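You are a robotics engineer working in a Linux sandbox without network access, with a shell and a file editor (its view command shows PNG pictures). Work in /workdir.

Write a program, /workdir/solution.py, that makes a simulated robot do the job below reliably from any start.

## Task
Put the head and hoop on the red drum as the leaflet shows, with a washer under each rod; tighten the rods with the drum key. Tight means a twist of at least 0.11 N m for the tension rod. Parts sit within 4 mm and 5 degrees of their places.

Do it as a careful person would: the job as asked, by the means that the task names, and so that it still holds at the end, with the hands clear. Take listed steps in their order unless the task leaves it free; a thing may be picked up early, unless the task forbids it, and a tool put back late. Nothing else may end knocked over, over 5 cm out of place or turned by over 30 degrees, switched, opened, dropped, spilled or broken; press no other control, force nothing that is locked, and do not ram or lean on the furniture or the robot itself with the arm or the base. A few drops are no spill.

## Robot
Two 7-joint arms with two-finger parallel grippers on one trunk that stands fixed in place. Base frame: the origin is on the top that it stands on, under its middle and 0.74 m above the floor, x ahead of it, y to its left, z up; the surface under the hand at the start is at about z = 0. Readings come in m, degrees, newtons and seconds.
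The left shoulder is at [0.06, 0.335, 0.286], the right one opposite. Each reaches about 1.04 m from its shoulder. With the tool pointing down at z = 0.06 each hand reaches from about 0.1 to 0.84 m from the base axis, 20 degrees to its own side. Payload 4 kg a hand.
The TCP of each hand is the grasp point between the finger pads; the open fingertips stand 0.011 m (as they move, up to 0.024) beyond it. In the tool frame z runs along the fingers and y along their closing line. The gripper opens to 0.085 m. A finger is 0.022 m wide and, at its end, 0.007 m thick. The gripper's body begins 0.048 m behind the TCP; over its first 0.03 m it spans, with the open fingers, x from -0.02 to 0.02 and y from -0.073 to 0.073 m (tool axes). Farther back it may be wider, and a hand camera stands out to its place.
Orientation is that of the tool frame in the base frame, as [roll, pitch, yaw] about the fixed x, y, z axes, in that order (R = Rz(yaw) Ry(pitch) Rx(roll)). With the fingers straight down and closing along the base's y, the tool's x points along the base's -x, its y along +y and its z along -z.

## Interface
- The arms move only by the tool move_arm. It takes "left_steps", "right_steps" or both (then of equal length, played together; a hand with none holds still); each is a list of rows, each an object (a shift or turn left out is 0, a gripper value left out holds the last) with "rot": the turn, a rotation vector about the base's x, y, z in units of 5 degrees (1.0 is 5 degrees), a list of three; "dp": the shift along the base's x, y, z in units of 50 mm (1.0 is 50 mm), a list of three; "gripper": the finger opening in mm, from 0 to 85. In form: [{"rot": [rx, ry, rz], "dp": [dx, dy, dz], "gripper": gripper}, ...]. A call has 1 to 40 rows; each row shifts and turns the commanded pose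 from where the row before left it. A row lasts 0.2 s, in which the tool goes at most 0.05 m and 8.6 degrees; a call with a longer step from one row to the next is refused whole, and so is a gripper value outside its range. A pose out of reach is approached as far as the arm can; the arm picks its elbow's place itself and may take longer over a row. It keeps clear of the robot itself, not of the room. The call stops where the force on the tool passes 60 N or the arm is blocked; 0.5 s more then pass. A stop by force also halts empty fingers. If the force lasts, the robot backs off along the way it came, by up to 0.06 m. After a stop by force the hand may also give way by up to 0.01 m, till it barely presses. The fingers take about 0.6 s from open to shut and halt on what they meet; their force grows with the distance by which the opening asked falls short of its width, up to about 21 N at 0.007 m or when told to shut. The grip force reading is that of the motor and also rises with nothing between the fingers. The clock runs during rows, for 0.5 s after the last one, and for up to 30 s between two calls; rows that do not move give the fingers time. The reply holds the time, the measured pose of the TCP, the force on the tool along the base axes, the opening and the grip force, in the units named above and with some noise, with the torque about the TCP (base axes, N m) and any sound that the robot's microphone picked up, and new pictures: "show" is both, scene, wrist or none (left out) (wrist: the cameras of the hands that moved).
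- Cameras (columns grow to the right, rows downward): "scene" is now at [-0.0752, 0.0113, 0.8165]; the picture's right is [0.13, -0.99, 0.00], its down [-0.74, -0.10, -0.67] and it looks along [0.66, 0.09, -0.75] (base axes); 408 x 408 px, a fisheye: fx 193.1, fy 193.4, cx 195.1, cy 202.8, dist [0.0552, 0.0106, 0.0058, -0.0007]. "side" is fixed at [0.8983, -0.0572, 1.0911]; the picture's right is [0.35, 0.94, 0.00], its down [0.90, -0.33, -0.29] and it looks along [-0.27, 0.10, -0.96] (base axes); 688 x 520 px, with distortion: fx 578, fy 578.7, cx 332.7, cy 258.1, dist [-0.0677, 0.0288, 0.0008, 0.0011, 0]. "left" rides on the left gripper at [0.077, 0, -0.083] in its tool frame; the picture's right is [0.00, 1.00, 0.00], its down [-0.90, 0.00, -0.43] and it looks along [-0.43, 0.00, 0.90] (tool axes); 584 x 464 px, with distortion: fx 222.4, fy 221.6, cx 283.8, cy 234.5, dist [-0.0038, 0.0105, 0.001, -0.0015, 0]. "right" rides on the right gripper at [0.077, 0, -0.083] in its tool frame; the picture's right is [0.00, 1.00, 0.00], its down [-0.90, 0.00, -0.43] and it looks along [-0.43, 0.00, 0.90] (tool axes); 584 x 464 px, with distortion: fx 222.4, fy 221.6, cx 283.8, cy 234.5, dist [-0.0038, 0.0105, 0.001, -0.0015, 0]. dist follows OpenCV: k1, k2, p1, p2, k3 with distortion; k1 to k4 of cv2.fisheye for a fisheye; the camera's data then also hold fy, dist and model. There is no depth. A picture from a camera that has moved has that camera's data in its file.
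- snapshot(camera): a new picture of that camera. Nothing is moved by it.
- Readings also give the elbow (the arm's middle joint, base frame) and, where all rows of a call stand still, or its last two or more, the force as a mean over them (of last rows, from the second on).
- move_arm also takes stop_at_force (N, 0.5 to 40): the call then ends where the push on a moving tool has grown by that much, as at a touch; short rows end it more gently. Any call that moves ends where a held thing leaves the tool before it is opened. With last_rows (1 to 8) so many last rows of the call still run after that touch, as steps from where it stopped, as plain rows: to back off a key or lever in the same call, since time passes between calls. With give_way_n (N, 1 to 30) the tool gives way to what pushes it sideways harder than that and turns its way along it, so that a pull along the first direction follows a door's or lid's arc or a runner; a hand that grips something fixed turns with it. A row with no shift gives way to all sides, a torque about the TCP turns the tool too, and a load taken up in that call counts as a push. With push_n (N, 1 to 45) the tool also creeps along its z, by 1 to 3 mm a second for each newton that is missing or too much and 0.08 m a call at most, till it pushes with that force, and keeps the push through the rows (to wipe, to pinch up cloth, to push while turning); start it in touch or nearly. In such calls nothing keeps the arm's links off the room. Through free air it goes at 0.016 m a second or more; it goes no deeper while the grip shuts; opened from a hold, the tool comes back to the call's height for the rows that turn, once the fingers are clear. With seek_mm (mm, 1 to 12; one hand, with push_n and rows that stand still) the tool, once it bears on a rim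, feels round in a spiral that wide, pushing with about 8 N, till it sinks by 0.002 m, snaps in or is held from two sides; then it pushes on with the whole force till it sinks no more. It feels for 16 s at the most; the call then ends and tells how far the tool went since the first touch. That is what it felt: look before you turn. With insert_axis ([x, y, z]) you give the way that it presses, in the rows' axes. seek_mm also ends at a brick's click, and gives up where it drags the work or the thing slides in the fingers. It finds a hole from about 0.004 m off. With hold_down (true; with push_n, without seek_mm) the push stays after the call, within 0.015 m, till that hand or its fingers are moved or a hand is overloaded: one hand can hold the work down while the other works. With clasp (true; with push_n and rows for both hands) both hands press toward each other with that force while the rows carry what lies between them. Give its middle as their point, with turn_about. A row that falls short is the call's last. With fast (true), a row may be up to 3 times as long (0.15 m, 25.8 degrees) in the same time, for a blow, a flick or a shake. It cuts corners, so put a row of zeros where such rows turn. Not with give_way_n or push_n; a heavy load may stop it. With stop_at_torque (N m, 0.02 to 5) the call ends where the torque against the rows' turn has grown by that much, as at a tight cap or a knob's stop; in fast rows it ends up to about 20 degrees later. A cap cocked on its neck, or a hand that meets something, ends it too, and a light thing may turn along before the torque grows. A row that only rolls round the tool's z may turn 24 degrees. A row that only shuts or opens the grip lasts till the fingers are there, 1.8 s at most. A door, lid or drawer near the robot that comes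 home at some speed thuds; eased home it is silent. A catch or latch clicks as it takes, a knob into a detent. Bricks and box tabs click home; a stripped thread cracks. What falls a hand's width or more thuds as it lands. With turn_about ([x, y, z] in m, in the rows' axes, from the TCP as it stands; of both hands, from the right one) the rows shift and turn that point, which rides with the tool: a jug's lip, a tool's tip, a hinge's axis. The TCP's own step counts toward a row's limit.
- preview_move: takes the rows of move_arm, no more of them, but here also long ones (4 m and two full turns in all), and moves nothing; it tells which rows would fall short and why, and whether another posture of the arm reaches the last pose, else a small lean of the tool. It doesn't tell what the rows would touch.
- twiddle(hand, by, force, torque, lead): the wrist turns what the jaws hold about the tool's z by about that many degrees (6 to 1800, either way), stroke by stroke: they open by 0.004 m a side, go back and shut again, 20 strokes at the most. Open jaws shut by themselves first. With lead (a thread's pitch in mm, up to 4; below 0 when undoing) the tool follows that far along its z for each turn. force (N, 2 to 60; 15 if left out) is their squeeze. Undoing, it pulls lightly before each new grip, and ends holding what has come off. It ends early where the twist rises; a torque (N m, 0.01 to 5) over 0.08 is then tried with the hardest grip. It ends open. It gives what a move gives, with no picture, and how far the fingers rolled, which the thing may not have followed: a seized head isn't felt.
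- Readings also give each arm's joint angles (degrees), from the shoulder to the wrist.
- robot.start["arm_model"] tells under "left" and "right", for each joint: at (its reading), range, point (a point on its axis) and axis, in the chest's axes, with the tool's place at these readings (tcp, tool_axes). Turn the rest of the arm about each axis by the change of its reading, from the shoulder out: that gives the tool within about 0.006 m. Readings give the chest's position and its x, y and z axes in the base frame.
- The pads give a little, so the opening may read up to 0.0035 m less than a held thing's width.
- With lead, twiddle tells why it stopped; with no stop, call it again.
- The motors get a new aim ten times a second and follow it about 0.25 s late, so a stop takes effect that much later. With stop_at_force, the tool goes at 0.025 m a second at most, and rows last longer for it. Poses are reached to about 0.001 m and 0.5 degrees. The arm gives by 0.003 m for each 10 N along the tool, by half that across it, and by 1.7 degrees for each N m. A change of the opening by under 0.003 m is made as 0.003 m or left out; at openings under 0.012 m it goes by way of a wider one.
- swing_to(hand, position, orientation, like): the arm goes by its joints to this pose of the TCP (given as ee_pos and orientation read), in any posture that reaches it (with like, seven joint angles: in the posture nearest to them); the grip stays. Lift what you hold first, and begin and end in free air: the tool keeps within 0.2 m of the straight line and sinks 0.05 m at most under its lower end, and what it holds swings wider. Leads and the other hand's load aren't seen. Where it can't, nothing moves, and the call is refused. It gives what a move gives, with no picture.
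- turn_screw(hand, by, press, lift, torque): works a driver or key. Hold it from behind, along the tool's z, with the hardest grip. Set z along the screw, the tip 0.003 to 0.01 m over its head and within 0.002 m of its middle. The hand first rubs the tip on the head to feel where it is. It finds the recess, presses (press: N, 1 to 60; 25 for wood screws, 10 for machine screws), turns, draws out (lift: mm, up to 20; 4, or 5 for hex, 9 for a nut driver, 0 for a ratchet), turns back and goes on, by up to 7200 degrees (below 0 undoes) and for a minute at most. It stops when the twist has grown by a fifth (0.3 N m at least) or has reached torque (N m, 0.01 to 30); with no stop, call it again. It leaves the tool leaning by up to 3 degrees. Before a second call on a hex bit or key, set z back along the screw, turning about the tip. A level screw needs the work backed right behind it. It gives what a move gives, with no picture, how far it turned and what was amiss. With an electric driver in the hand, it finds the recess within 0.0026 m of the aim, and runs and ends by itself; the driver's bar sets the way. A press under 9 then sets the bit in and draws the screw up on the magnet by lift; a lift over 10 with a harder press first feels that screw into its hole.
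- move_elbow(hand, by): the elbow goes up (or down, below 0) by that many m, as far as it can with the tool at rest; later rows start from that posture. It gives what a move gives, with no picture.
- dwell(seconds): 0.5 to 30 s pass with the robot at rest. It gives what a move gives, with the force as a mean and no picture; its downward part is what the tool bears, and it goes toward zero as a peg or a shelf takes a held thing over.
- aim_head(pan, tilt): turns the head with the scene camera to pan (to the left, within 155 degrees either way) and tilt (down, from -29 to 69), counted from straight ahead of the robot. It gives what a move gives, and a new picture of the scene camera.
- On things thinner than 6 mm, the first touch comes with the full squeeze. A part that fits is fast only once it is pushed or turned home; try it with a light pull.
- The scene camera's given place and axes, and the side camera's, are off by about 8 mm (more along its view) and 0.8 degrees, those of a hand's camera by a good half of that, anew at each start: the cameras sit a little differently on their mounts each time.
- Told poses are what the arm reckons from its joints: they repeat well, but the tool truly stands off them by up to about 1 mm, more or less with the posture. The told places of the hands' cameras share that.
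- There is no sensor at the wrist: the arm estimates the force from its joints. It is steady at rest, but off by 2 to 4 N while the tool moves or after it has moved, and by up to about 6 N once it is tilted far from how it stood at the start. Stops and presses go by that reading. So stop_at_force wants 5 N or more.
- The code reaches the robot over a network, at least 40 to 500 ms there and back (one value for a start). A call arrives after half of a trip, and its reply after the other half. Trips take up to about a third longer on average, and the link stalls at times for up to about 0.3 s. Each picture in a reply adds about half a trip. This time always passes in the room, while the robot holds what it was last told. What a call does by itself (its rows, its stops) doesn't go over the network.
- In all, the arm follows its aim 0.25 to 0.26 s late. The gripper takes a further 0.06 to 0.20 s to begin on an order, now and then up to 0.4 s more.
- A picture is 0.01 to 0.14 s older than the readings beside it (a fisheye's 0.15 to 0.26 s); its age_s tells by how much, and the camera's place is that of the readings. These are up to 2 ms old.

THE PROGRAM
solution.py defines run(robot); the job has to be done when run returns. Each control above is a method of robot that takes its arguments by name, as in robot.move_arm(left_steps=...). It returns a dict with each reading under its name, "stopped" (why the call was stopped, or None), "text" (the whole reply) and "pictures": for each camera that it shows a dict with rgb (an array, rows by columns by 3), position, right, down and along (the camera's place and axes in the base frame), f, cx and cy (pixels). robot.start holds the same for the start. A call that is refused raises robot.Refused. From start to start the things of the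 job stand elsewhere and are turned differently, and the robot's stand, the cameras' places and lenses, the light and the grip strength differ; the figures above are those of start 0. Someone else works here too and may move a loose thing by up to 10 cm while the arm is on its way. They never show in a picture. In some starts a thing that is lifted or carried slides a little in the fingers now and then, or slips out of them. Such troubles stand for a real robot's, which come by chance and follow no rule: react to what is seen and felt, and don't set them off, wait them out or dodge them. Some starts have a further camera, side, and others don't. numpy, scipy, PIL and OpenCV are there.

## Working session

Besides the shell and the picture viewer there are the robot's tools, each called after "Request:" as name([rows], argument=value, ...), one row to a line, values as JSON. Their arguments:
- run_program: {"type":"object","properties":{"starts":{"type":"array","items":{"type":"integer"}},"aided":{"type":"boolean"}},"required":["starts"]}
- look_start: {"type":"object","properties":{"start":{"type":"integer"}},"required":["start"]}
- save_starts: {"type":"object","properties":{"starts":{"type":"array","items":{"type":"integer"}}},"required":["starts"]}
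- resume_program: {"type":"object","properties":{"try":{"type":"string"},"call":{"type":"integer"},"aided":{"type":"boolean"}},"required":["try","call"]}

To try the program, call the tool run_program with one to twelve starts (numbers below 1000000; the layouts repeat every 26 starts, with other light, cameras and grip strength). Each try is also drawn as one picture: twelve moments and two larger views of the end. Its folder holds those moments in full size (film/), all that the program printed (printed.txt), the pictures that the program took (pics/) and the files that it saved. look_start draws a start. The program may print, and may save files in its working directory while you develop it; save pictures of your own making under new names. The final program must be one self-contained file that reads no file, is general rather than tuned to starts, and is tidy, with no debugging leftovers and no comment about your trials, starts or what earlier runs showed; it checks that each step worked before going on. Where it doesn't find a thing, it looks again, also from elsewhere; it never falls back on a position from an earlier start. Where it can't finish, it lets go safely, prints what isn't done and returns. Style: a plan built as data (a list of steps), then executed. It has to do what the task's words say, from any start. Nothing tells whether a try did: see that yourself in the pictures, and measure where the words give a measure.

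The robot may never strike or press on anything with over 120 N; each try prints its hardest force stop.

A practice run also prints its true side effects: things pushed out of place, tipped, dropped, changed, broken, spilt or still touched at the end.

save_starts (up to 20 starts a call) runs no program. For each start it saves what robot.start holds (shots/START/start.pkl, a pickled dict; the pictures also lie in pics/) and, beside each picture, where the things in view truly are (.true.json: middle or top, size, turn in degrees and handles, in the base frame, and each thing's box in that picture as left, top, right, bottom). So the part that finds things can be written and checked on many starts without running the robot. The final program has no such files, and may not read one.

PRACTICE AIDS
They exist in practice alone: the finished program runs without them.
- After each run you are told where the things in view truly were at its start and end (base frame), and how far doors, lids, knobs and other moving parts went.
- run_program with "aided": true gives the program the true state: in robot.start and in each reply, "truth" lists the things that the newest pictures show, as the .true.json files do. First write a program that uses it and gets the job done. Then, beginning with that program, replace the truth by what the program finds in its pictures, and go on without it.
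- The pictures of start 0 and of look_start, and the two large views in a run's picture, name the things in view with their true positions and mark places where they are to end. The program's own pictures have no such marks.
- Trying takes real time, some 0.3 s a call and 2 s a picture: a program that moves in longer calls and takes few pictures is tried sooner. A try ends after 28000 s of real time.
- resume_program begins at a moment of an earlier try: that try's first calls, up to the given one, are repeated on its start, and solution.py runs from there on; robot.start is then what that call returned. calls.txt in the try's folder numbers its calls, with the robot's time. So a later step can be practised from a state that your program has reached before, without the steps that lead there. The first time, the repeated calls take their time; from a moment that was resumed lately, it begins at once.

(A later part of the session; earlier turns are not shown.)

```bash
cd /workdir; cat src/d_find.py src/e_job.py
```

```text
# ---------------------------------------------------------------- finding the large things

RING = arc(HEAD_RING, 0.0, 120)
HEAD = np.vstack([arc(HEAD_RADIUS, 0.0, 40), arc(HEAD_RADIUS, 0.008, 40)])
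SHELL = np.vstack([arc(*edge, 72) for edge in SHELL_RIM])
HOOP = np.vstack([arc(*edge) for edge in (HOOP_LIP, HOOP_INNER_TOP, HOOP_INNER_FOOT)])
LUG = np.vstack([arc(radius, LUG_TOP, count, centre=(LUG_CIRCLE, 0.0)) for radius, count in ((LUG_RADIUS, 24), (LUG_MOUTH, 16))])
EAR = np.vstack([arc(EAR_HOLE, EAR_TOP, 20, centre=(LUG_CIRCLE, 0.0)),
                 arc(EAR_ROUND, EAR_TOP, 14, -60, 60, (LUG_CIRCLE, 0.0)),
                 *(segment((0.1280, 0.0087 * s, EAR_TOP), (0.1130, 0.0180 * s, EAR_TOP), 10) for s in (1, -1))])
LEAFLET = np.vstack([segment(a, b, 24) for a, b in zip(LEAFLET_FACE, np.roll(LEAFLET_FACE, 1, 0))])
RACK = np.vstack([*(segment((x, -0.015, RACK_TOP), (x, KEY_SLOT + 0.015, RACK_TOP), 30) for x in (-RACK_HALF, RACK_HALF)),
                  *(segment((-RACK_HALF, y, RACK_TOP), (RACK_HALF, y, RACK_TOP), 8) for y in RACK_ENDS),
                  *(arc(WASHER_RADIUS, RACK_TOP + WASHER_TALL, 12, centre=(0.0, k * RACK_PITCH)) for k in range(4))])
WORKPLACE = (0.52, 0.0), (0.26, 0.52)


@dataclass
class Spot:
    """Where a thing stands: the middle of its foot, its turn, and its tilt as a level rotation vector."""
    at: np.ndarray
    yaw: float = 0.0
    tilt: tuple = (0.0, 0.0)

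    def put(self, outline):
        return placed(outline, self.at, self.yaw, self.tilt)


def ring_points(view, guess, reach):
    """The head's printed ring in one view: its middle, and the pixels found on it with their normals."""
    grey = view.log.mean(2)
    darker = np.clip(cv2.GaussianBlur(grey, (0, 0), 3.0) - cv2.GaussianBlur(grey, (0, 0), 1.0), -0.03, 0.03)
    origins = np.vstack([grid(guess, reach, 0.0015, guess[2] + lift) for lift in np.arange(-3, 4) * 0.004])
    centre = origins[sample(darker * view.open_sight, view.project(RING[::3, :3] + origins[:, None])).sum(1).argmax()]
    values = np.r_[centre, 0.0, 0.0]
    for width in (6.0, 2.5):
        pixels, normals, good = view.dark_line(placed(RING, values[:3], 0.0, values[3:]), width, HEAD_LINE)
        if good.sum() < 30:
            return None

        def misses(trial):
            return ((view.project(placed(RING, trial[:3], 0.0, trial[3:])[:, :3]) - pixels) * normals).sum(1)[good]
        values = least_squares(lambda trial: np.r_[misses(trial), 0.1 * trial[3:]], values,
                               loss="cauchy", f_scale=width / 10, x_scale=[1e-3] * 3 + [1.0] * 2).x
    seen = view.sees(placed(RING, values[:3])[:, :3]).sum()
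    good[good] = abs(misses(values)) < 0.4
    if good.sum() < max(30, 0.7 * seen):
        return None
    return values[:3], pixels[good], normals[good], RING[good, :3]


def find_ring(view, guess, reach=0.012):
    found = ring_points(view, guess, reach)
    return None if found is None else found[0]


def solve_mount(views, ring):
    """How the camera really sits on its hand, from views of the ring; also the ring's middle."""
    seen = [(view, *found) for view in views if (found := ring_points(view, ring, 0.025))]
    if len(seen) < len(views) - 1:
        raise Trouble("the ring on the head was not seen")

    def misses(values):
        parts = [values[:3] / 0.02, values[3:6] / 0.04]
        for view, _, pixels, normals, points in seen:
            view.remount(values[:6])
            parts.append(((view.project(points + level(values[6:], ring[2])) - pixels) * normals).sum(1))
        return np.concatenate(parts)
    result = least_squares(misses, np.r_[np.zeros(6), ring[:2]], loss="soft_l1", f_scale=0.3, x_scale=1e-3)
    if np.sqrt(np.mean(result.fun ** 2)) > 0.45:
        raise Trouble("the views of the ring disagree")
    return result.x[:6], level(result.x[6:], ring[2])


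def find_round(views, outline, origins, accept, least):
    """The best place for a round outline that `accept(view, place)` agrees with."""
    found = []
    for origin in search(views, outline[::3], origins, 2.0, 6):
        shift, match = fit(views, lambda values, view: placed(outline, origin + level(values)), (0, 0), (0.002, 0.002))
        place = origin + level(shift)
        seen = max(view.sees(outline[:, :3] + place).mean() for view in views)
        if match > least and seen > 0.5 and any(accept(view, place) for view in views):
            found.append((match, place))
    return max(found, key=lambda pair: pair[0])[1] if found else None


def find_head(view, z, region=WORKPLACE):
    """The middle of the ring on a head whose foot is at about this height."""
    def has_ring(view, place):
        return find_ring(view, place + HEAD_TALL * UP) is not None
    place = find_round([view], HEAD, grid(*region, 0.004, z), has_ring, 0.1)
    return None if place is None else find_ring(view, place + HEAD_TALL * UP)


def find_shell(views, region=WORKPLACE):
    def wooden(view, place):
        rim = arc(SHELL_RADIUS - 0.004, SHELL_TOP - 0.001)[:, :3] + place
        red, _, blue = view.colours(rim[view.sees(rim)]).T
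        return len(red) > 30 and np.mean(red > 1.15 * blue) > 0.8
    return find_round(views, SHELL, grid(*region, 0.004), wooden, 0.3)


def find_turn(views, spot, outline, discs, yaws):
    """The turn, among `yaws`, at which four like outlines round a centre meet edges; also the match."""
    four = np.vstack([placed(outline, np.zeros(3), 90 * k) for k in range(4)])

    def model(values, view):
        return unhidden(placed(four, spot.at, values[0], spot.tilt), view, spot.at, discs)
    scores = [sum(view.edges(model([yaw], view), 1.0).sum() for view in views) for yaw in yaws]
    (yaw,), match = fit(views, model, [yaws[int(np.argmax(scores))]], [0.4], (0.7,))
    return yaw, match


def find_lugs(views, centre, discs=((SHELL_RADIUS, SHELL_TOP - 0.003),), yaws=np.arange(0, 90, 0.5)):
    yaw, match = find_turn(views, Spot(level(centre)), LUG, discs, yaws)
    return yaw if match > 0.2 else None


def fit_hoop(views, guess, blurs=(1.5, 0.7)):
    """A hoop's place and tilt, from near a guess; also the match."""
    values, match = fit(views, lambda values, view: placed(HOOP, values[:3], 0.0, values[3:]),
                        np.r_[guess.at, guess.tilt], (0.001, 0.001, 0.001, 0.5, 0.5), blurs)
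    return Spot(values[:3], guess.yaw, tuple(values[3:])), match


def refit_hoop(views, guess, reach, slant):
    """The hoop, up to `reach` from a guess and tilted by up to `slant` more; None if it is not there."""
    origins = np.vstack([grid(guess.at, reach, 0.003, guess.at[2] + lift) for lift in (-0.005, 0.0, 0.005)])
    tilts = grid(guess.tilt, slant, 4.0)[:, :2]
    guesses = [Spot(search(views, placed(HOOP[::3], np.zeros(3), 0.0, tilt), origins, 2.5)[0], guess.yaw, tilt) for tilt in tilts]
    guesses.sort(key=lambda spot: -agreement(views, lambda view: spot.put(HOOP), 2.5))
    hoop, match = max((fit_hoop(views, spot, (2.5, 1.5, 0.7)) for spot in guesses[:3]), key=lambda pair: pair[1])
    return hoop if match > 0.5 else None


def resting_hoop(views, guess):
    """A hoop that rests near a place: lying level at that height, or else caught and tilted."""
    origin, = search(views, HOOP, grid(guess, 0.006, 0.001, guess[2]), 1.0)
    shift, match = fit(views, lambda values, view: placed(HOOP, origin + level(values)), (0, 0), (0.001, 0.001), (0.7,))
    return Spot(origin + level(shift)) if match > 0.5 else refit_hoop(views, Spot(guess), 0.009, 8.0)


def find_ears(views, hoop, yaws=np.arange(0, 90, 0.5), least=0.2):
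    yaw, match = find_turn(views, hoop, EAR, [(HOOP_LIP[0], hoop.at[2] + HOOP_LIP[1])], yaws)
    return yaw if match > least else None


def find_flat_hoop(views, origins):
    return find_round(views, HOOP, origins, lambda view, place: True, 0.3)


def find_hoop(views, drum):
    """The middle of a hoop that lies on the table, or else on the drum."""
    on_table = grid(*WORKPLACE, 0.004)
    on_table = on_table[np.linalg.norm(on_table[:, :2] - drum[:2], axis=1) > 0.19]
    place = find_flat_hoop(views, on_table)
    return find_flat_hoop(views, grid(drum, 0.03, 0.003, HOOP_SEAT + 0.005)) if place is None else place


def find_straight(views, outline, region, yaws, step, least):
    """Place and turn of a thing with straight edges that stands on the table."""
    def model(values, view):
        return placed(outline, level(values), values[2])
    tries = [fit(views, model, np.r_[origin[:2], yaw], (0.002, 0.002, 0.5), (2.5, 1.0))
             for yaw in yaws for origin in search(views, placed(outline[::2], np.zeros(3), yaw), grid(*region, step), 3.0, 2)]
    values, match = max(tries, key=lambda pair: sum(view.edges(model(pair[0], view), 1.0).sum() for view in views))
    return Spot(level(values), values[2]) if match > least else None


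def find_leaflet(views):
    return find_straight(views, LEAFLET, ((0.32, 0.0), (0.16, 0.26)), np.arange(-21, 22, 3), 0.008, 0.3)


def find_rack(views):
    """The rack, by the place of its first washer."""
    return find_straight(views, RACK, ((0.62, -0.16), (0.16, 0.16)), np.arange(-8, 9, 2), 0.004, 0.3)


# ---------------------------------------------------------------- what is known of the workplace

class Job:
    """The robot and what it has found out so far."""

    def __init__(self, robot):
        self.rig = Rig(robot)
        self.left, self.right = self.rig.hands
        self.leaflet = self.rack = self.stand = self.drum = self.head = None
        self.ring = None  # the middle of the ring on the head, once the head is on the shell
        self.clasp = self.held = self.pinch = None
        self.drum_shape = [(SHELL_RADIUS, SHELL_TOP)]
        self.lug_top = LUG_TOP
        self.washers, self.rods = {}, {}
        self.key, self.key_on, self.key_flip = None, None, 0.0

    def station(self, index):
        """Heading of a lug from the drum's middle."""
        return self.drum.yaw + 90 * index

    def lug(self, index, z=0.0):
        return level(self.drum.at, z) + LUG_CIRCLE * heading(self.station(index))

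    def slot(self, along):
        """A place on the rack's middle line, measured from the first washer."""
        return self.rack.at + along * heading(self.rack.yaw + 90)

    def posts(self, drum=True):
        """Upright cylinders (foot, radius, top) that enclose the stand, the rack and the drum."""
        posts = [(self.stand, STAND_RADIUS, HEAD_ON_STAND + HEAD_TALL)]
        posts += [(self.slot(along), RACK_HALF + 0.0015, RACK_TOP) for along in np.arange(*RACK_ENDS, 0.015)]
        posts += [(self.slot(RACK_PITCH * k), ROD_COLLAR[0], ROD_LONG) for k in range(4 + len(self.rods), 8)]
        posts += [(self.slot(KEY_SLOT), KEY_WING[0] / 2, RACK_TOP + KEY_TALL)]
        if drum:
            posts += [(self.drum.at, radius, top) for radius, top in self.drum_shape]
            posts += [(self.lug(k), 0.013, ROD_SEAT + ROD_LONG if k in self.rods else self.lug_top) for k in range(4)]
        return posts

    @property
    def leaflet_face(self):
        return self.leaflet.put(np.hstack([LEAFLET_FACE, LEAFLET_FACE]))[:, :3]

    def gaps(self, points, drum=True):
        """The distance of each point from the things that must not be bumped."""
        face = self.leaflet_face
        width, slope = face[1] - face[0], face[3] - face[0]
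        depth = 0.1 * np.cross(width, slope) / norm(width) / norm(slope)
        return np.min([from_box(points, face.mean(0) - depth / 2, np.array([width, slope, depth])),
                       *(from_post(points, *post) for post in self.posts(drum))], 0)

    def alone(self, hand):
        """This hand, with the other one out of its way."""
        for other in self.rig.hands:
            if other is not hand:
                other.park()
        return hand

    def on_side(self, point):
        return self.left if point[1] > 0 else self.right

    def nearest(self, pose):
        return max(self.rig.hands, key=lambda hand: hand.spare_reach(pose))


def seek(hand, stations, finder, what):
    """Look from one station after another until the finder has a result."""
    views = []
    for pose in stations:
        views.append(hand.look_from(pose, min(pose.at[2], 0.3)))
        found = finder(views[-2:])
        if found is not None:
            return found
    raise Trouble(f"{what} was not found")


def overviews(hand, first_y):
    """High viewpoints over the workplace, beginning near a given side of it."""
    ys = sorted((-0.22, 0.0, 0.22), key=lambda y: abs(y - first_y))
    return [viewpoint((x, y, z), side * -hand.outward) for x, z, side in ((0.46, 0.44, 20), (0.42, 0.46, 75))
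            for y in ys if y * hand.outward > -0.1]


def above(centre, hand, z, count=3):
    """Viewpoints straight over a round thing, with the fingers on different sides."""
    away = bearing(centre - hand.shoulder)
    return [viewpoint(level(centre, z) - 0.015 * heading(away + a), away + a) for a in (35, -45, 0)[:count]]


def around(centre, hand):
    """Viewpoints over the drum's edge, from which its lugs show beside the head."""
    away = bearing(centre - hand.shoulder)
    return [viewpoint(level(centre, 0.32) + 0.11 * heading(away + a), away + a / 3) for a in (90, 180, -90)]


def calibrate(hand, ring):
    """Measure how the camera sits on its hand by turning it over the head's ring; give the ring's middle."""
    away = bearing(ring - hand.shoulder)
    stations = [(100, 0.10, 0.0), (0, 0.10, 0.0), (-100, 0.10, 0.0), (-100, 0.045, 0.0), (0, 0.045, 0.0),
                (0, 0.07, -0.06), (100, 0.045, 0.0), (100, 0.07, -0.06), (100, 0.07, 0.03)]
    views = [hand.look_from(Pose(ring + up * UP + out * heading(away + a), tool_axes(away + a)), CRUISE if k == 0 else 0.0, WIDE_OPEN)
             for k, (a, up, out) in enumerate(stations)]
    hand.mount, ring = solve_mount(views, ring)
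    return ring


def locate_head(job):
    def on_stand(views):
        return find_head(views[-1], HEAD_ON_STAND)
    job.head = Spot(level(seek(job.alone(job.right), overviews(job.right, -0.22), on_stand, "the head"), HEAD_ON_STAND))


def measure_right_camera(job):
    job.head.at = calibrate(job.alone(job.right), job.head.at + HEAD_TALL * UP) - HEAD_TALL * UP
    job.stand = level(job.head.at)


def locate_furnishings(job):
    hand = job.alone(job.right)
    stations = [viewpoint(eye, side) for eye, side in (((0.42, -0.16, 0.46), 80), ((0.42, 0.10, 0.46), 70),
                                                       ((0.50, 0.0, 0.44), 20), ((0.38, -0.05, 0.46), 100))]

    def both(views):
        found = (find_leaflet(views), find_rack(views), find_shell(views)) if len(views) > 1 else (None,)
        return None if any(thing is None for thing in found) else found
    job.leaflet, job.rack, shell = seek(hand, stations, both, "the leaflet, the rack or the shell")
    job.drum = Spot(shell)


def locate_shell(job):
    """The bare shell and its lugs, from straight above; if it is no longer there, look for it."""
    hand = job.alone(job.right)
    for _ in range(3):
        views = [hand.look_from(pose, CRUISE, WIDE_OPEN) for pose in above(job.drum.at, hand, 0.335, 2)]
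        centre = find_shell(views, (job.drum.at, 0.016))
        yaw = None if centre is None else find_lugs(views, centre)
        if yaw is not None:
            job.drum, job.ring = Spot(centre, yaw), level(centre, HEAD_SEAT + HEAD_TALL)
            return
        job.drum = Spot(seek(hand, overviews(hand, 0.0), find_shell, "the shell"))
    raise Trouble("the shell's lugs were not found")


def locate_drum(job, hand):
    """The drum with the head on it, looked for anew; what stands on it has moved with it."""
    ring = seek(hand, overviews(hand, job.drum.at[1]), lambda views: find_head(views[-1], HEAD_SEAT, (job.drum.at, 0.16)), "the drum")
    views = [hand.look_from(pose, CRUISE) for pose in above(ring, hand, 0.335, 2)]
    rings = [found for view in views if (found := find_ring(view, level(ring, job.ring[2]))) is not None]
    if not rings:
        raise Trouble("the drum is no longer where it was")
    centre, yaws = level(np.mean(rings, 0)), job.drum.yaw + np.arange(-45, 45, 0.5)
    if norm(centre - level(job.ring)) < 0.003:
        return
    if job.lug_top == EAR_SEAT:
        yaw = find_ears(views, Spot(centre + HOOP_SEAT * UP), yaws, 0.06)
    else:
        yaw = find_lugs(views + [hand.look_from(pose, CRUISE) for pose in around(centre, hand)], centre, job.drum_shape, yaws)
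    if yaw is None:
        raise Trouble("the drum's lugs were not found")
    for part in [*job.washers.values(), *job.rods.values(), *filter(None, [job.key])]:
        part.at, part.yaw = centre + turn((yaw - job.drum.yaw) * UP) @ (part.at - job.drum.at), part.yaw + yaw - job.drum.yaw
    job.drum, job.ring = Spot(centre, yaw), level(centre, job.ring[2])
```

```bash
cd /workdir; cat src/f_clasp.py
```

```text
# ---------------------------------------------------------------- head and hoop, carried between both hands

CLASP_OPENING, CLASP_LEAN, CLASP_FORCE = 0.040, 15.0, 12.0
CLASP_TOUCH = np.array([FINGER_HALF, 0.0, fingertip(CLASP_OPENING) - 0.0105])


@dataclass
class Rim:
    """The edge by which a round part is clasped, and the height at which the part is carried."""
    radius: float
    z: float
    tall: float
    carried: float


HEAD_RIM, HOOP_RIM = Rim(HEAD_RADIUS, 0.0, 0.018, SHELL_TOP + 0.028), Rim(*HOOP_LIP, 0.030, HEAD_SEAT + HEAD_TALL + 0.018)


def clasp_poses(job, rim, part, azimuth, gap=0.0):
    """Each hand with the edges of its two fingers against the rim, the left one at this heading."""
    out, tilt = np.sqrt(rim.radius ** 2 - (CLASP_OPENING / 2) ** 2) + gap, turn([*part.tilt, 0.0])
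    return {hand: pose_with(CLASP_TOUCH, part.at + tilt @ (rim.z * UP + out * heading(a)), tilt @ tool_axes(a + 180, CLASP_LEAN, a))
            for hand, a in ((job.left, azimuth), (job.right, azimuth + 180))}


def choose_clasp(job, rim, part, spins):
    """The heading to take a part by and the turn to give it, for the most room and reach."""
    hull, seat = gripper_points(CLASP_OPENING), Spot(level(job.drum.at, HEAD_SEAT))

    def room(spot, azimuth):
        poses = clasp_poses(job, rim, spot, azimuth, 0.008)
        gaps = [job.gaps(pose.point(hull), drum=not on_drum(job, spot)).min() for pose in poses.values()]
        reach = [hand.spare_reach(pose.shifted((rim.carried - spot.at[2]) * UP)) + 0.02 for hand, pose in poses.items()]
        return min(*gaps, *reach, 0.03)

    def awkward(azimuth, spin):
        over_ear = rim is HOOP_RIM and 4 < abs(wrap(azimuth - part.yaw, 90)) < 22
        return 0.00004 * abs(azimuth - bearing(part.at) - 90) + 0.00002 * abs(spin) + 0.008 * over_ear
    options = [(min(room(part, a), room(seat, a + spin)), a, spin) for a in range(20, 165, 5) for spin in spins if 40 <= a + spin <= 150]
    margin, azimuth, spin = max(options, key=lambda option: option[0] - awkward(*option[1:]))
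    if margin < 0.002:
        raise Trouble("there is no room for the hands")
    return azimuth, spin


class Clasp:
    """A round part squeezed between the two hands."""

    def __init__(self, job, rim, part, spins):
        self.job, self.rig, self.rim, self.part = job, job.rig, rim, part
        self.azimuth, self.spin = choose_clasp(job, rim, part, spins)
        self.spun = 0.0

    def poses(self, gap):
        return clasp_poses(self.job, self.rim, self.part, self.azimuth, gap)

    def hover(self):
        poses = self.poses(0.007)
        for hand in sorted(poses, key=lambda hand: -hand.outward * self.part.at[1]):
            hand.travel(poses[hand].shifted((self.rim.tall - self.rim.z + 0.03) * UP), CRUISE, CLASP_OPENING)

    def close(self):
        if self.rig.move(self.poses(0.007), 0.005, stop_at_force=8):
            raise Trouble("a hand met something beside the part")
        gap = -0.004
        self.job.left.braced = self.job.right.braced = True
        while True:
            self.rig.move(self.poses(gap), 0.003)
            lack = CLASP_FORCE - self.squeeze()
            if lack < 1.5:
                self.job.clasp = self
                return
            gap -= min(lack / 2500, 0.002)
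            if gap < -0.013:
                raise Trouble("the hands found nothing between them")

    def squeeze(self):
        self.rig.call("dwell", seconds=0.5)
        push = self.job.left.read("contact_force") - self.job.right.read("contact_force")
        return float(push @ heading(self.azimuth + self.spun)) / 2

    def where(self):
        """The middle of the part's foot: the four fingers centre the part between them."""
        return np.mean([hand.pose.point(CLASP_TOUCH) for hand in self.rig.hands], 0) - self.rim.z * UP

    def carry(self, shift, spin=0.0, tilt=(0.0, 0.0), step=0.012, **options):
        """Shift the part, and turn it about the middle of its foot."""
        pivot, swing = self.where(), np.array([tilt[0], tilt[1], spin])
        count = int(np.ceil(max(norm(shift) / step, norm(swing) / 2.5, 2)))
        shares = np.r_[0.3, np.ones(count - 1), 0.3].cumsum() / (count - 0.4)
        paths = {hand: [Pose(pivot + u * shift + turn(u * swing) @ (hand.aim.at - pivot), turn(u * swing) @ hand.aim.axes)
                        for u in [*shares, 1.0, 1.0]] for hand in self.rig.hands}
        self.spun += spin
        return self.rig.play(paths, **options)

    def carry_over(self, place, spin):
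        """Up to the carrying height, and across to a place."""
        for goal, angle, step in ((self.where(), 0.0, 0.008), (place, spin, 0.012)):
            stopped = self.carry(level(goal, self.rim.carried) - self.where(), angle, step=step)
            if stopped:
                raise Trouble(f"the hands were stopped while carrying ({stopped})")
            if self.squeeze() < 0.4 * CLASP_FORCE:
                self.job.clasp = None
                raise Trouble("the part slipped from the hands")

    def lower(self, by, force):
        return self.carry(-by * UP, step=0.003, stop_at_force=force)

    def open(self):
        self.rig.move({hand: hand.aim.shifted(0.015 * heading(self.azimuth + self.spun + 90 - 90 * hand.outward))
                       for hand in self.rig.hands}, 0.003)
        self.job.left.braced = self.job.right.braced = False
        self.job.clasp = None
        self.rig.move({hand: hand.aim.shifted(0.05 * UP) for hand in self.rig.hands}, 0.015)
        self.rig.call("dwell", seconds=0.5)

    def put_back(self):
        self.carry_over(self.part.at, -self.spun)
        self.lower(self.where()[2] - self.part.at[2], 10)
        self.open()


def on_drum(job, part):
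    return norm(level(part.at - job.drum.at)) < 0.03


def relocate_head(job):
    """The head, on its stand or wherever else it has come to lie."""
    def anywhere(views):
        return next((ring for z in (HEAD_ON_STAND, SHELL_TOP - 0.01, 0.0) if (ring := find_head(views[-1], z)) is not None), None)
    hand = job.alone(job.right)
    ring = seek(hand, overviews(hand, -0.22), anywhere, "the head")
    return Spot(seek(hand, above(ring, hand, ring[2] + 0.17), lambda views: find_ring(views[-1], ring, 0.02), "the head's ring")
                - HEAD_TALL * UP)


def press_head(job, side):
    """Ease a head that has caught on the shell's edge home with the open fingers."""
    hand = job.alone(job.right)
    touch = pose_with(fingertip(WIDE_OPEN) * UP, job.ring, tool_axes(side))
    hand.travel(touch.shifted(0.02 * UP), CRUISE, WIDE_OPEN)
    hand.feel(touch.shifted(-0.003 * UP), 12, 0.004)
    hand.travel(touch.shifted(0.04 * UP))


def fit_head(job):
    head, job.head = job.head or relocate_head(job), None
    if not on_drum(job, head):
        locate_shell(job)
    clasp = Clasp(job, HEAD_RIM, head, (0, -15, -30, -45, 15, 30))
    clasp.hover()
    ring = find_ring(job.right.look(), head.at + HEAD_TALL * UP)
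    if ring is None:
        raise Trouble("the head is no longer where it was")
    head.at = level(ring, head.at[2])
    clasp.close()
    clasp.carry_over(job.drum.at, clasp.spin)
    for attempt in range(4):
        ring = find_ring(job.right.look(), clasp.where() + HEAD_TALL * UP)
        if ring is None:
            raise Trouble("the head is not seen between the hands")
        if norm(level(job.ring - ring)) < 0.0008 or attempt == 3:
            break
        clasp.carry(level(job.ring - ring), step=0.005)
    if clasp.lower(ring[2] - job.ring[2] - 0.001, 10) and clasp.where()[2] > HEAD_SEAT + 0.008:
        raise Trouble("the head does not go over the shell")
    clasp.open()
    for attempt in range(3):
        ring = find_ring(job.right.look(), job.ring)
        if ring is None or norm(level(ring - job.ring)) > 0.006 or attempt == 2 and ring[2] > job.ring[2] + 0.0013:
            raise Trouble("the head does not sit on the shell")
        if ring[2] <= job.ring[2] + 0.0013:
            break
        press_head(job, clasp.azimuth + clasp.spun + 90 * attempt)
    job.ring = level(ring, job.ring[2])
    job.drum_shape.append((HEAD_RADIUS, HEAD_SEAT + 0.008))


def measure_left_camera(job):
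    calibrate(job.alone(job.left), job.ring)


def locate_hoop(job):
    """The hoop with its ears, on the table or loosely on the drum."""
    hand = job.alone(job.left)
    centre = seek(hand, overviews(hand, 0.22), lambda views: find_hoop(views[-1:], job.drum.at), "the hoop")
    views = [hand.look_from(pose, CRUISE) for pose in above(centre, hand, centre[2] + 0.27, 2)]
    centre = find_flat_hoop(views, grid(centre, 0.012, 0.003, centre[2]))
    yaw = None if centre is None else find_ears(views, Spot(centre), least=0.15)
    if yaw is None:
        raise Trouble("the hoop's ears were not found")
    return Spot(centre, yaw)


def views_of_drum(job):
    """What both cameras see, each of them measuring against the head's ring."""
    views = [hand.look() for hand in job.rig.hands]
    rings = [find_ring(view, job.ring) for view in views]
    if all(ring is None for ring in rings):
        raise Trouble("the drum is no longer where it was")
    for view, ring in zip(views, rings):
        view.eye = view.eye if ring is None else view.eye + job.ring - ring
    return views


def with_ears(job, views, hoop):
    if hoop is None:
        raise Trouble("the hoop is not seen over the drum")
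    yaw = find_ears(views, hoop, job.drum.yaw + np.arange(-8, 8.1, 0.5), 0.15)
    return Spot(hoop.at, job.drum.yaw if yaw is None else yaw, hoop.tilt)


def set_hoop(job, hoop):
    """Clasp the hoop, line its ears up with the lugs and lower it; give where it then lies."""
    clasp = Clasp(job, HOOP_RIM, hoop, wrap(job.drum.yaw - hoop.yaw, 90) + np.array([-90, 0, 90]))
    clasp.hover()
    seen = resting_hoop([hand.look() for hand in job.rig.hands], level(hoop.at, HOOP_LOOSE * on_drum(job, hoop)))
    if seen is None or norm(level(seen.at - hoop.at)) > 0.008:
        raise Trouble("the hoop is no longer where it was")
    hoop.at, hoop.tilt = seen.at, seen.tilt
    clasp.close()
    clasp.carry_over(job.drum.at, clasp.spin)
    for attempt in range(5):
        views = views_of_drum(job)
        hoop = with_ears(job, views, refit_hoop(views, Spot(clasp.where()), 0.006, 8.0))
        shift, spin = level(job.drum.at, job.ring[2] + 0.007) - hoop.at, job.drum.yaw - hoop.yaw
        if norm(shift[:2]) < 0.001 and abs(shift[2]) < 0.003 and norm(hoop.tilt) < 1.0 and abs(spin) < 0.7 or attempt == 4:
            break
        clasp.carry(shift, 0.8 * spin, -0.7 * np.array(hoop.tilt), 0.005)
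    clasp.lower(hoop.at[2] - HOOP_LOOSE, 14)
    clasp.open()
    views = views_of_drum(job)
    return with_ears(job, views, resting_hoop(views, level(job.drum.at, HOOP_LOOSE)))


def fit_hoop_on(job):
    hoop = locate_hoop(job)
    for tolerance in (0.003, 0.0035, 0.0045):
        hoop = set_hoop(job, hoop)
        off = max(norm(level(hoop.at) + LUG_CIRCLE * heading(hoop.yaw + 90 * k) - job.lug(k)) for k in range(4))
        if off < tolerance and hoop.at[2] < HOOP_LOOSE + 0.002 and norm(hoop.tilt) < 2.2:
            job.drum_shape += [(0.112, EAR_SEAT), (HOOP_LIP[0], HOOP_SEAT + HOOP_RIM.tall)]
            job.lug_top = EAR_SEAT
            return
    raise Trouble("the hoop does not sit on the head")
```

```bash
cd /workdir; cat src/g_small.py
```

```text
# ---------------------------------------------------------------- washers and rods
# A shape gives a part's outline, about the middle of its foot, as seen from an eye in the part's axes.

EAR_EDGE = np.vstack([arc(0.0107, -0.003, 20, -58, 58),
                      *(segment((0.006, 0.0089 * s, -0.003), (-0.007, 0.0184 * s, -0.003), 10) for s in (1, -1))])
WASHER_TRIES = [(ahead, 0.0, 0.0) for ahead in (0.0, 0.002, -0.002, 0.004, -0.004)]
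WASHER_PLAY = 0.0015  # how far a rod can stand off the middle of an ear's hole


def washer_shape(eye):
    return np.vstack([post(eye, WASHER_RADIUS, 0.0, WASHER_TALL), arc(WASHER_BORE, WASHER_TALL - 0.001, 14)])


def rod_shape(eye):
    corners = ROD_SQUARE / np.sqrt(2) * heading(np.arange(45, 406, 90)) + ROD_LONG * UP
    return np.vstack([arc(*ROD_COLLAR, 28), *(segment(a, b, 4) for a, b in zip(corners, corners[1:]))])


def key_shape(eye):
    return block(eye, KEY_WING, KEY_TALL, 0.003)


def bare_ear(eye):
    return np.vstack([EAR_EDGE, arc(0.0040, -0.0015, 20)])


def washer_on_ear(eye):
    return np.vstack([EAR_EDGE, washer_shape(eye)])


def racked_rod(eye):
    edges = [segment((x, -0.025, RACK_TOP), (x, 0.025, RACK_TOP), 14) for x in (-RACK_HALF, RACK_HALF)]
    holes = [arc(0.0033, RACK_TOP, 12, centre=(0.0, y)) for y in (-RACK_PITCH, 0.0, RACK_PITCH)]
    return np.vstack([rod_shape(eye), *edges, *holes])


def rack_end(eye):
    """The top of the rack, about the foot of the key's peg."""
    end = RACK_ENDS[1] - KEY_SLOT
    return np.vstack([*(segment((x, -0.04, 0.0), (x, end, 0.0), 20) for x in (-RACK_HALF, RACK_HALF)),
                      segment((-RACK_HALF, end, 0.0), (RACK_HALF, end, 0.0), 24)])


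def racked_key(eye):
    return np.vstack([key_shape(eye), rack_end(eye)])


def over_ear(shape, spot, station):
    """The shape of a part that stands at a lug, with the washer and the ear below its head."""
    below = placed(np.vstack([EAR_EDGE, arc(WASHER_RADIUS, WASHER_TALL, 28)]), (EAR_SEAT - spot.at[2]) * UP, station - spot.yaw)
    return lambda eye: np.vstack([shape(eye), below])


def locate(views, shape, guess, reach=0.005, least=0.25):
    """A small thing near a guess and at its height; None if it is not there."""
    outlines = {view: guess.put(shape(turn(-guess.yaw * UP) @ (view.eye - guess.at))) for view in views}
    shift, = search(views, outlines[views[0]], grid((0.0, 0.0), reach, 0.0005), 1.0)
    shift, match = fit(views, lambda values, view: placed(outlines[view], level(values)), shift[:2], (0.0005, 0.0005), (0.7,))
    return Spot(guess.at + level(shift), guess.yaw) if match > least else None


@dataclass
class Part:
    """A kind of small part, and how the fingers take it."""
    name: str
    racked: object  # its shape in the rack
    slots: tuple  # its places along the rack
    foot: float  # the height of its foot there
    grip: float  # the height of the fingertips over its foot
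    inset: float  # how far from the middle of the pads it is held
    lean: float
    opening: float
    width: float

    def pose(self, foot, side):
        tip = np.array([-self.inset, 0.0, fingertip(self.width)])
        return pose_with(tip, foot + self.grip * UP, tool_axes(side, self.lean, side + 180))

    def home(self, job, index=0):
        return Spot(level(job.slot(self.slots[index]), self.foot), job.rack.yaw)


WASHER = Part("washer", washer_shape, tuple(RACK_PITCH * np.arange(4)), RACK_TOP, 0.0025, 0.0045, 10.0, 0.026, 0.0142)
ROD = Part("rod", racked_rod, tuple(RACK_PITCH * np.arange(4, 8)), 0.0, 0.0523, 0.003, 10.0, 0.020, 0.0053)
KEY = Part("key", racked_key, (KEY_SLOT,), RACK_TOP, 0.027, 0.0, 0.0, 0.024, 0.007)


@dataclass
class Rod:
    """A rod in its lug: its foot, the heading of its head's flats, and how far it has been turned in."""
    at: np.ndarray
    yaw: float
    turned: float = 0.0

    @property
    def socket(self):
        """Where the key's foot is when it is on this rod."""
        return self.at + (ROD_LONG - KEY_SOCKET) * UP


class Grasp:
    """A small part between the fingers of a hand."""

    def __init__(self, hand, part, foot):
        self.hand, self.part = hand, part
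        self.tip = (foot - hand.pose.at) @ hand.pose.axes * (1, 0, 1)

    def pose(self, foot, side):
        return pose_with(self.tip, foot, self.part.pose(foot, side).axes)

    @property
    def foot(self):
        return self.hand.pose.point(self.tip)

    def holds(self):
        return -0.002 < self.hand.opening - self.part.width < 0.003

    def check(self):
        if not self.holds():
            raise Trouble(f"the {self.part.name} is no longer in the fingers")

    def survey(self, foot, side):
        """Two views of what lies below, with the part's foot carried to a place."""
        views = [self.hand.look_from(self.pose(foot - inward * heading(side), side)) for inward in (0.022, 0.0)]
        self.check()
        return views

    def aim_at(self, foot, side):
        self.hand.settle(self.pose(foot, side), self.tip)

    def lower(self, z, force=6.0):
        """Straight down until the part's foot is at this height or touches; give its height."""
        self.hand.feel(self.hand.aim.shifted((z - self.foot[2]) * UP), force)
        self.check()
        return self.foot[2]

    def insert(self, mouth, side, least, most, force, tries):
        """Sink the part's foot in at a mouth; where it meets the edge, lift it and try a little beside."""
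        for ahead, aside, twist in tries:
            self.aim_at(mouth + turn(side * UP) @ (ahead, aside, 0.007), side + twist)
            if self.lower(mouth[2] - most, force) < mouth[2] - least:
                return
            self.hand.rise(0.007)
        raise Trouble(f"the {self.part.name} did not go in")

    def firm(self):
        """Whether the part holds the hand still against a slight sway to either side."""
        hand, rest, places = self.hand, self.hand.aim, []
        across = rest.axes[:, 1]
        for sway in (0.002, -0.002):
            hand.rig.play({hand: [rest.shifted(sway * across)] * 3})
            places.append(hand.pose.at @ across)
        hand.move(rest)
        return places[0] - places[1] < 0.0007

    def regrip(self, foot):
        """Open on the standing part, and shut again with the tool's axis over its foot."""
        hand = self.hand
        hand.grip(self.part.opening)
        hand.rise(0.003)
        pose = self.part.pose(foot, hand.pose.side)
        hand.aim = hand.pose
        hand.move(pose)
        hand.grip(0.0)
        self.tip = (foot - hand.pose.at) @ hand.pose.axes * (1, 0, 1)
        self.check()


def room(job, hand, part, foot, side, drum=True):
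    """How much clearance and reach a hand has to spare when it holds a part at a place."""
    pose = part.pose(foot, side)
    body = gripper_points(part.opening)
    gap = job.gaps(pose.point(body[body[:, 2] < -0.01]), drum).min()
    return min(gap, hand.spare_reach(pose.shifted(0.03 * UP)))


def seize(job, hand, part, foot, side):
    """From just above a standing part, shut the fingers on it; None if they don't get it."""
    pose = part.pose(foot, side)
    if norm(level(pose.at - hand.aim.at)) > 0.01:
        hand.travel(pose.shifted(0.008 * UP))
    hand.settle(pose.shifted(0.008 * UP), (foot - pose.at) @ pose.axes)
    hand.feel(hand.aim.shifted((pose.at[2] - hand.pose.at[2]) * UP))
    hand.grip(0.0)
    if (grasp := Grasp(hand, part, foot)).holds():
        job.held = grasp
    else:
        hand.grip(part.opening)
        hand.rise(0.022)
    return job.held


def take(job, hand, part, shape, guess, side):
    """Look at a part that should stand at a place, and take hold of it; None if it is not there."""
    hover = part.pose(guess.at + 0.022 * UP, side)
    found = locate([hand.look_from(hover, CRUISE, part.opening)], shape, guess, 0.0035, 0.25)
    if found is None:
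        found = locate([hand.look_from(hover.shifted(0.015 * UP - 0.05 * heading(side)), 0.0)], shape, guess, 0.008, 0.25)
    return None if found is None else seize(job, hand, part, found.at, side)


def fetch(job, part, index):
    """A part from the rack, in the hand that has the most room there and at the lug it is for."""
    home = part.home(job, index)
    place = job.lug(index, EAR_SEAT if part is WASHER else EAR_SEAT + WASHER_TALL)

    def at_lug(hand):
        return room(job, hand, part, place, job.station(index), drum=False)

    def ease(hand, side):
        return (min(room(job, hand, part, home.at, side), at_lug(hand), 0.02)
                - 0.00002 * abs(side) + 0.01 * hand.spare_reach(part.pose(home.at, side)))
    hand, side = max(product(job.rig.hands, home.yaw + np.array([0, 90, -90])), key=lambda pair: ease(*pair))
    grasp = take(job, job.alone(hand), part, part.racked, home, side) or retrieve(job, part, max(job.rig.hands, key=at_lug))
    grasp.hand.rise(RACK_TOP + 0.014 - part.foot, 0.006)
    grasp.check()
    return grasp


def let_go(job, rise=0.03):
    hand = job.held.hand
    hand.grip(job.held.part.width + 0.011)
    job.held = None
    hand.rise(rise)
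    return hand


def put_washer(job, index):
    side, seat = job.station(index), job.lug(index, EAR_SEAT)
    hand = job.nearest(WASHER.pose(seat, side))
    if index not in job.washers:
        grasp = job.held or fetch(job, WASHER, index)
        ear = locate(grasp.survey(seat + 0.035 * UP, side), bare_ear, Spot(seat, side), 0.006, 0.22)
        if ear is None:
            raise Trouble("an ear of the hoop was not found")
        grasp.aim_at(ear.at + 0.009 * UP, side)
        grasp.lower(EAR_SEAT + 0.0005)
        hand, job.washers[index] = let_go(job), ear
    for out, up in ((0.02, 0.052), (-0.04, 0.06)):
        pose = Pose(seat + up * UP + out * heading(side), tool_axes(side, WASHER.lean, side + 180))
        washer = locate([job.alone(hand).look_from(pose, CRUISE, 0.04)], washer_shape, job.washers[index], 0.004)
        if washer is not None:
            job.washers[index] = washer
            return
    raise Trouble("a washer does not sit on its ear")


def thread_rod(grasp, axis, side, swing):
    """Push a rod down along an axis, its tip swung a little off it; tell whether the lug's thread took it."""
    hand, along = grasp.hand, (swing - ROD.grip * UP) / norm(swing - ROD.grip * UP)
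    axes = turn(np.degrees(np.cross(-UP, along))) @ ROD.pose(axis, side).axes
    hand.settle(pose_with(grasp.tip, level(axis + swing, LUG_TOP + 0.006), axes), grasp.tip)
    hand.feel(hand.aim.shifted((grasp.foot[2] - ROD_SEAT + 0.002) * along), 8.0)
    grasp.check()
    return grasp.firm() or grasp.firm()


def put_rod(job, index):
    side, washer, grasp = job.station(index), job.washers[index], job.held or fetch(job, ROD, index)
    washer = locate(grasp.survey(washer.at + (WASHER_TALL + 0.025) * UP, side), washer_on_ear, washer, 0.004, 0.22)
    if washer is None:
        raise Trouble("a washer was not found on its ear")
    grasp.insert(washer.at + WASHER_TALL * UP, side, 0.008, 0.030, 6.0, WASHER_TRIES)
    toward = level(job.lug(index) - washer.at)
    axis = washer.at + toward * min(0.55, WASHER_PLAY / norm(toward))
    for swing in [np.zeros(3), *0.0025 * heading(bearing(toward) + np.array([0, 72, -72, 144, -144]))]:
        if thread_rod(grasp, axis, side, swing):
            job.washers[index], job.rods[index] = washer, Rod(level(grasp.foot, ROD_SEAT), side)
            return let_go(job)
        grasp.hand.rise(LUG_TOP + 0.005 - grasp.foot[2], 0.004)
    grasp.aim_at(level(washer.at, LUG_TOP + 0.008), side)
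    raise Trouble("a rod does not go into its lug")
```

```bash
cd /workdir; cat src/h_key.py
```

```text
# ---------------------------------------------------------------- the key

KEY_CLEAR, KEY_LOOSE = 0.056, 0.013  # an opening clear of the wing, and one that drives it without dragging the drum
KEY_SLACK, KEY_GIVE = 6.5, 10.0  # degrees of play on a rod, and of give per N m
KEY_TRIES = [(0.0, 0.0, 0.0), (0.0012, 0.0, 0.0), (-0.0012, 0.0, 0.0), (0.0, 0.001, 0.0), (0.0, -0.001, 0.0),
             (0.0, 0.0, 11.0), (0.0, 0.0, -11.0), (0.0025, 0.0, 0.0), (-0.0025, 0.0, 0.0),
             (0.0, 0.0, 23.0), (0.0, 0.0, -23.0), (0.0, 0.0, 35.0), (0.0, 0.0, -35.0), (0.0, 0.0, 45.0)]
WING_TOP = [(x, KEY_TALL) for x in np.linspace(-0.018, 0.018, 30)]  # smooth in a picture
WING_GLINT = [(0.0212, 0.0397), (0.0220, 0.0392), (0.0227, 0.0383)]  # the rounding, which mirrors the room
RUN_IN, TIGHT_STEP = 2130.0, 8.0  # the turn that leaves a collar just over its washer, and the steps after it
TWIST = 0.22  # N m, twice what counts as tight


@dataclass
class KeySeat:
    """Where the key last stood on a rod: its foot, the heading of its wing, and the rod's number."""
    at: np.ndarray
    yaw: float
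    index: int


def wing_ends(eye):
    """The two rounded ends of the key's wing, as seen from an eye in line with it."""
    caps = []
    for x, z, out, spread in ((0.020, 0.028, 1, 65), (-0.020, 0.037, -1, 40)):
        sight = (x, 0.0, z) - eye * (1, 0, 1)
        axes = np.array([out * np.cross(sight, (0.0, 1.0, 0.0)) / norm(sight), (0.0, 1.0, 0.0), (0.0, 0.0, 0.0)])
        cap = arc(0.0033, 0.0, 11, -spread, spread, (-0.0003, 0.0))
        caps.append(np.hstack([cap[:, :3] @ axes + (x, 0.0, z), cap[:, 3:] @ axes]))
    return np.vstack(caps)


def key_offset(view, grasp, direction, offsets):
    """By which of these offsets along a direction of the tool the held key sits off its believed place."""
    key = Spot(view.pose.point(grasp.tip), view.pose.side)
    ends = key.put(wing_ends(turn(-key.yaw * UP) @ (view.eye - key.at)))
    top, glint = (key.put(np.array([(x, 0.0, z, 0.0, 1.0, 0.0) for x, z in line])) for line in (WING_TOP, WING_GLINT))
    scores = []
    for aside in (-0.0005, 0.0, 0.0005):
        shifts = np.pad((np.outer(offsets, direction) + (0.0, aside, 0.0)) @ view.pose.axes.T, ((0, 0), (0, 3)))[:, None]
        scores.append(view.edges(ends + shifts).mean(1) + 0.5 * view.edges(glint + shifts).mean(1)
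                      - 0.5 * view.edges(top + shifts).max(1).clip(0))
    return offsets[(np.max(scores, 0) - 0.08 * np.minimum((offsets / 0.003) ** 2, 1)).argmax()]


def gauge_key(grasp):
    """Measure where along its wing the fingers hold the key, while it still stands on its seat."""
    grasp.tip[0] += key_offset(grasp.hand.look(), grasp, (1.0, 0.0, 0.0), np.arange(-80, 81) * 0.0001)


def look_past_key(grasp):
    """A view from the hand that carries the key; it also shows whether the key has slid down."""
    grasp.check()
    view = grasp.hand.look()
    slid = key_offset(view, grasp, UP, np.arange(-20, 121) * 0.0001)
    grasp.tip[2] += slid if slid > 0.0025 else 0.0
    return view


def stroke(pose, angle, shift=np.zeros(3)):
    """Poses that roll a tool clockwise by an angle, with a shift halfway."""
    rolls = [pose.turned(-angle * u, pose.at) for u in np.linspace(0, 1, int(abs(angle) // 23) + 2)]
    half = len(rolls) // 2
    return rolls[1:half + 1] + [roll.shifted(shift) for roll in rolls[half:]]


def roll(hand, angle):
    hand.rig.play({hand: stroke(hand.aim, angle)})


def best_side(hand, foot, sides):
    """The heading of the key's wing from which the wrist has the most room for a half turn."""
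    def strain(side):
        pose = KEY.pose(foot + 0.03 * UP, side)
        way = hand.route(pose, CRUISE, stroke(pose, 180))
        return max(abs(hand.wrist_angles(way + stroke(pose, 180))).max(), 150) + 0.2 * len(way)
    return min(sides, key=strain)


def key_reach(job, hand, index):
    return hand.spare_reach(KEY.pose(job.rods[index].socket + 0.012 * UP, 0.0))


def lift_key(job):
    """Draw the key off its rod; it comes freely only once the twist is taken off it."""
    if job.key_on is None:
        return
    grasp, hand = job.held, job.held.hand
    for back in (KEY_SLACK, 3.0, 3.0, -9.0):
        roll(hand, -back)
        hand.grip(0.0)
        grasp.check()
        gauge_key(grasp)
        seat, load = hand.pose, min(hand.read("contact_force")[2], 2.0)
        stuck = hand.rise(0.018, 0.004, stop_at_force=8) or load - hand.read("contact_force")[2] > 6.5
        grasp.check()
        if stuck and hand.feel(seat) and hand.pose.at[2] > seat.at[2] + 0.004:
            stuck = hand.rise(0.01)
        if not stuck:
            job.key, job.key_on = KeySeat(seat.point(grasp.tip), seat.side + job.key_flip, job.key_on), None
            return
        grasp.regrip(seat.point(grasp.tip))
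    raise Trouble("the key sticks on a rod")


def seat_key(grasp, seat, side):
    grasp.insert(seat + KEY_SOCKET * UP, side, 0.0022, KEY_SOCKET + 0.004, 8.0, KEY_TRIES)


def key_onto(job, index):
    """Set the held key on a rod."""
    grasp, rod = job.held, job.rods[index]
    hand = grasp.hand
    lift_key(job)
    side = best_side(hand, rod.socket, rod.yaw + 90 * np.arange(4))
    hover = grasp.pose(rod.socket + 0.026 * UP, side)
    hand.travel(hover.shifted(-0.07 * heading(side)), 0.19, then=stroke(hover, 180))
    found = locate([look_past_key(grasp)], over_ear(rod_shape, rod, job.station(index)), Spot(rod.at, rod.yaw), 0.008, 0.35)
    if found is None:
        raise Trouble("a rod was not found in its lug")
    rod.at = found.at
    hand.move(grasp.pose(rod.socket + 0.024 * UP, side))
    seat_key(grasp, rod.socket, side)
    job.key_on = index
    grasp.regrip(rod.socket)


def leave_key(job):
    """Let the key stand on its rod."""
    job.key = KeySeat(job.rods[job.key_on].socket, job.held.hand.pose.side + job.key_flip, job.key_on)
    let_go(job, 0.025)


def take_key(job, wanted):
    """Take hold of the key: on the rod that it was last on, else on its peg, else where it has fallen."""
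    key, home = job.key, KEY.home(job)
    if key is not None:
        hand = job.alone(max(job.rig.hands, key=lambda hand: (min(key_reach(job, hand, key.index), 0.004), hand is wanted)))
        side = best_side(hand, key.at, (key.yaw, key.yaw + 180))
        if take(job, hand, KEY, over_ear(key_shape, key, job.station(key.index)), key, side):
            job.key_on, job.key_flip = key.index, key.yaw - side
            return
    job.key_on, job.key_flip, at_peg = None, 0.0, job.nearest(KEY.pose(home.at, 0.0))
    grasp = take(job, job.alone(at_peg), KEY, KEY.racked, home, home.yaw) or retrieve(job, KEY, wanted)
    gauge_key(grasp)
    grasp.hand.rise(0.022, 0.005)
    grasp.check()


def pass_key(job, hand):
    """The other hand takes the key over from a rod that both reach."""
    def both_reach(index):
        return min(*(key_reach(job, hand, index) for hand in job.rig.hands), 0.02) + 0.012 * (index == job.key_on)
    relay = max(job.rods, key=both_reach)
    if relay != job.key_on:
        key_onto(job, relay)
    leave_key(job)
    take_key(job, hand)


class Strokes:
    """Turns of the key on a rod, corrected by how the last ones strayed from the rod's axis."""

    def __init__(self, job, index):
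        best = max(job.rig.hands, key=lambda hand: key_reach(job, hand, index))
        if job.held is None:
            take_key(job, best)
        if best is not job.held.hand and key_reach(job, job.held.hand, index) < 0.004:
            pass_key(job, best)
        if job.key_on != index:
            key_onto(job, index)
        self.job, self.hand, self.rod = job, job.held.hand, job.rods[index]
        self.stray, self.shifted, self.relief = np.zeros((3, 3))

    def error(self):
        return self.rod.socket - self.job.held.foot

    def go_back(self):
        """Let the key stand and turn the open hand back by half a turn."""
        hand = self.hand
        hand.rig.play({hand: [hand.aim] + stroke(hand.aim, -180, -self.shifted - ROD_PITCH / 2 * UP)}, KEY_CLEAR)
        self.shifted, self.job.key_flip = np.zeros(3), self.job.key_flip + 180
        if norm(self.error()) > 0.0013:
            self.stray = self.stray - 0.8 * self.error()
            hand.move(hand.aim.shifted(0.8 * self.error()))

    def turn(self, angle, opening, rest=0, **options):
        """Turn clockwise by an angle, or by as much of it as one stroke gives, with the fingers at an opening."""
        hand, rod = self.hand, self.rod
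        if hand.wrist > max(WRIST_END - min(angle, 180), 180 - WRIST_END):
            self.go_back()
        angle, before, wide = min(angle, 180, WRIST_END - hand.wrist), hand.pose.side, hand.opening > KEY_LOOSE + 0.003
        shift, self.relief = self.stray * angle / 180 + self.relief, np.zeros(3)
        way = [hand.aim] * wide + stroke(hand.aim, angle, shift)
        stopped = hand.rig.play({hand: way + way[-1:] * rest}, opening if wide else None, **options)
        if hand.opening < KEY.width - 0.002:
            raise Trouble("the key is no longer in the fingers")
        done = wrap(before - hand.pose.side - angle / 2) + angle / 2
        rod.turned, rod.yaw = rod.turned + done, hand.pose.side + KEY_SLACK
        rod.at, self.shifted = rod.at - ROD_PITCH * done / 360 * UP, self.shifted + shift
        if done > 170:
            self.stray = self.stray + 0.7 * self.error()
        return stopped

    def release(self):
        """Open the fingers with the arm at rest; the fall of the wrist's torque is the rod's twist."""
        torque, force = self.hand.read("ft_torque"), self.hand.read("contact_force")
        self.hand.grip(KEY.opening)
        self.relief = np.clip(0.0001 * (force - self.hand.read("contact_force")), -0.0005, 0.0005)
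        return float(torque[2] - self.hand.read("ft_torque")[2])

    def unwind(self, twist):
        """Turn the open hand back by what the grip gave under this twist."""
        roll(self.hand, -KEY_GIVE * twist)
        self.rod.yaw += KEY_GIVE * twist


def run_down(job, index):
    """Turn a rod in until its collar is just over the washer."""
    strokes = Strokes(job, index)
    hand = strokes.hand
    hand.grip(KEY_LOOSE)
    for _ in range(30):
        if strokes.rod.turned > RUN_IN - 10:
            hand.grip(0.0)
            return job.held.check()
        if strokes.turn(RUN_IN - strokes.rod.turned, KEY_LOOSE, stop_at_torque=0.45) and (twist := strokes.release()) > TWIST:
            return strokes.unwind(twist + 2.0)
    raise Trouble("a rod does not turn")


def tighten(job, index):
    """Turn a rod on in small steps until it has taken the full twist twice running."""
    strokes, last = Strokes(job, index), 0.0
    for _ in range(60):
        strokes.turn(TIGHT_STEP, 0.0, rest=3)
        twist = strokes.release()
        if min(twist, last + 0.04) > TWIST or twist > 1.6 * TWIST:
            return strokes.unwind(twist)
        last = twist
    raise Trouble("a rod turns without getting tight")


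def return_key(job):
    """The key back on its peg, the same way round as it stood."""
    home = KEY.home(job)
    best = job.nearest(KEY.pose(home.at, 0.0))
    if job.held is None:
        take_key(job, best)
    if best is not job.held.hand:
        pass_key(job, best)
    lift_key(job)
    grasp, side = job.held, home.yaw - job.key_flip
    best.travel(grasp.pose(home.at + 0.035 * UP, side), CRUISE)
    peg = locate([look_past_key(grasp)], rack_end, home)
    if peg is None:
        raise Trouble("the key's peg was not found")
    seat_key(grasp, peg.at, side)
    job.key = None
    let_go(job, 0.025)
    if locate([best.look()], key_shape, peg, 0.003) is None:
        raise Trouble("the key does not stand on its peg")
```

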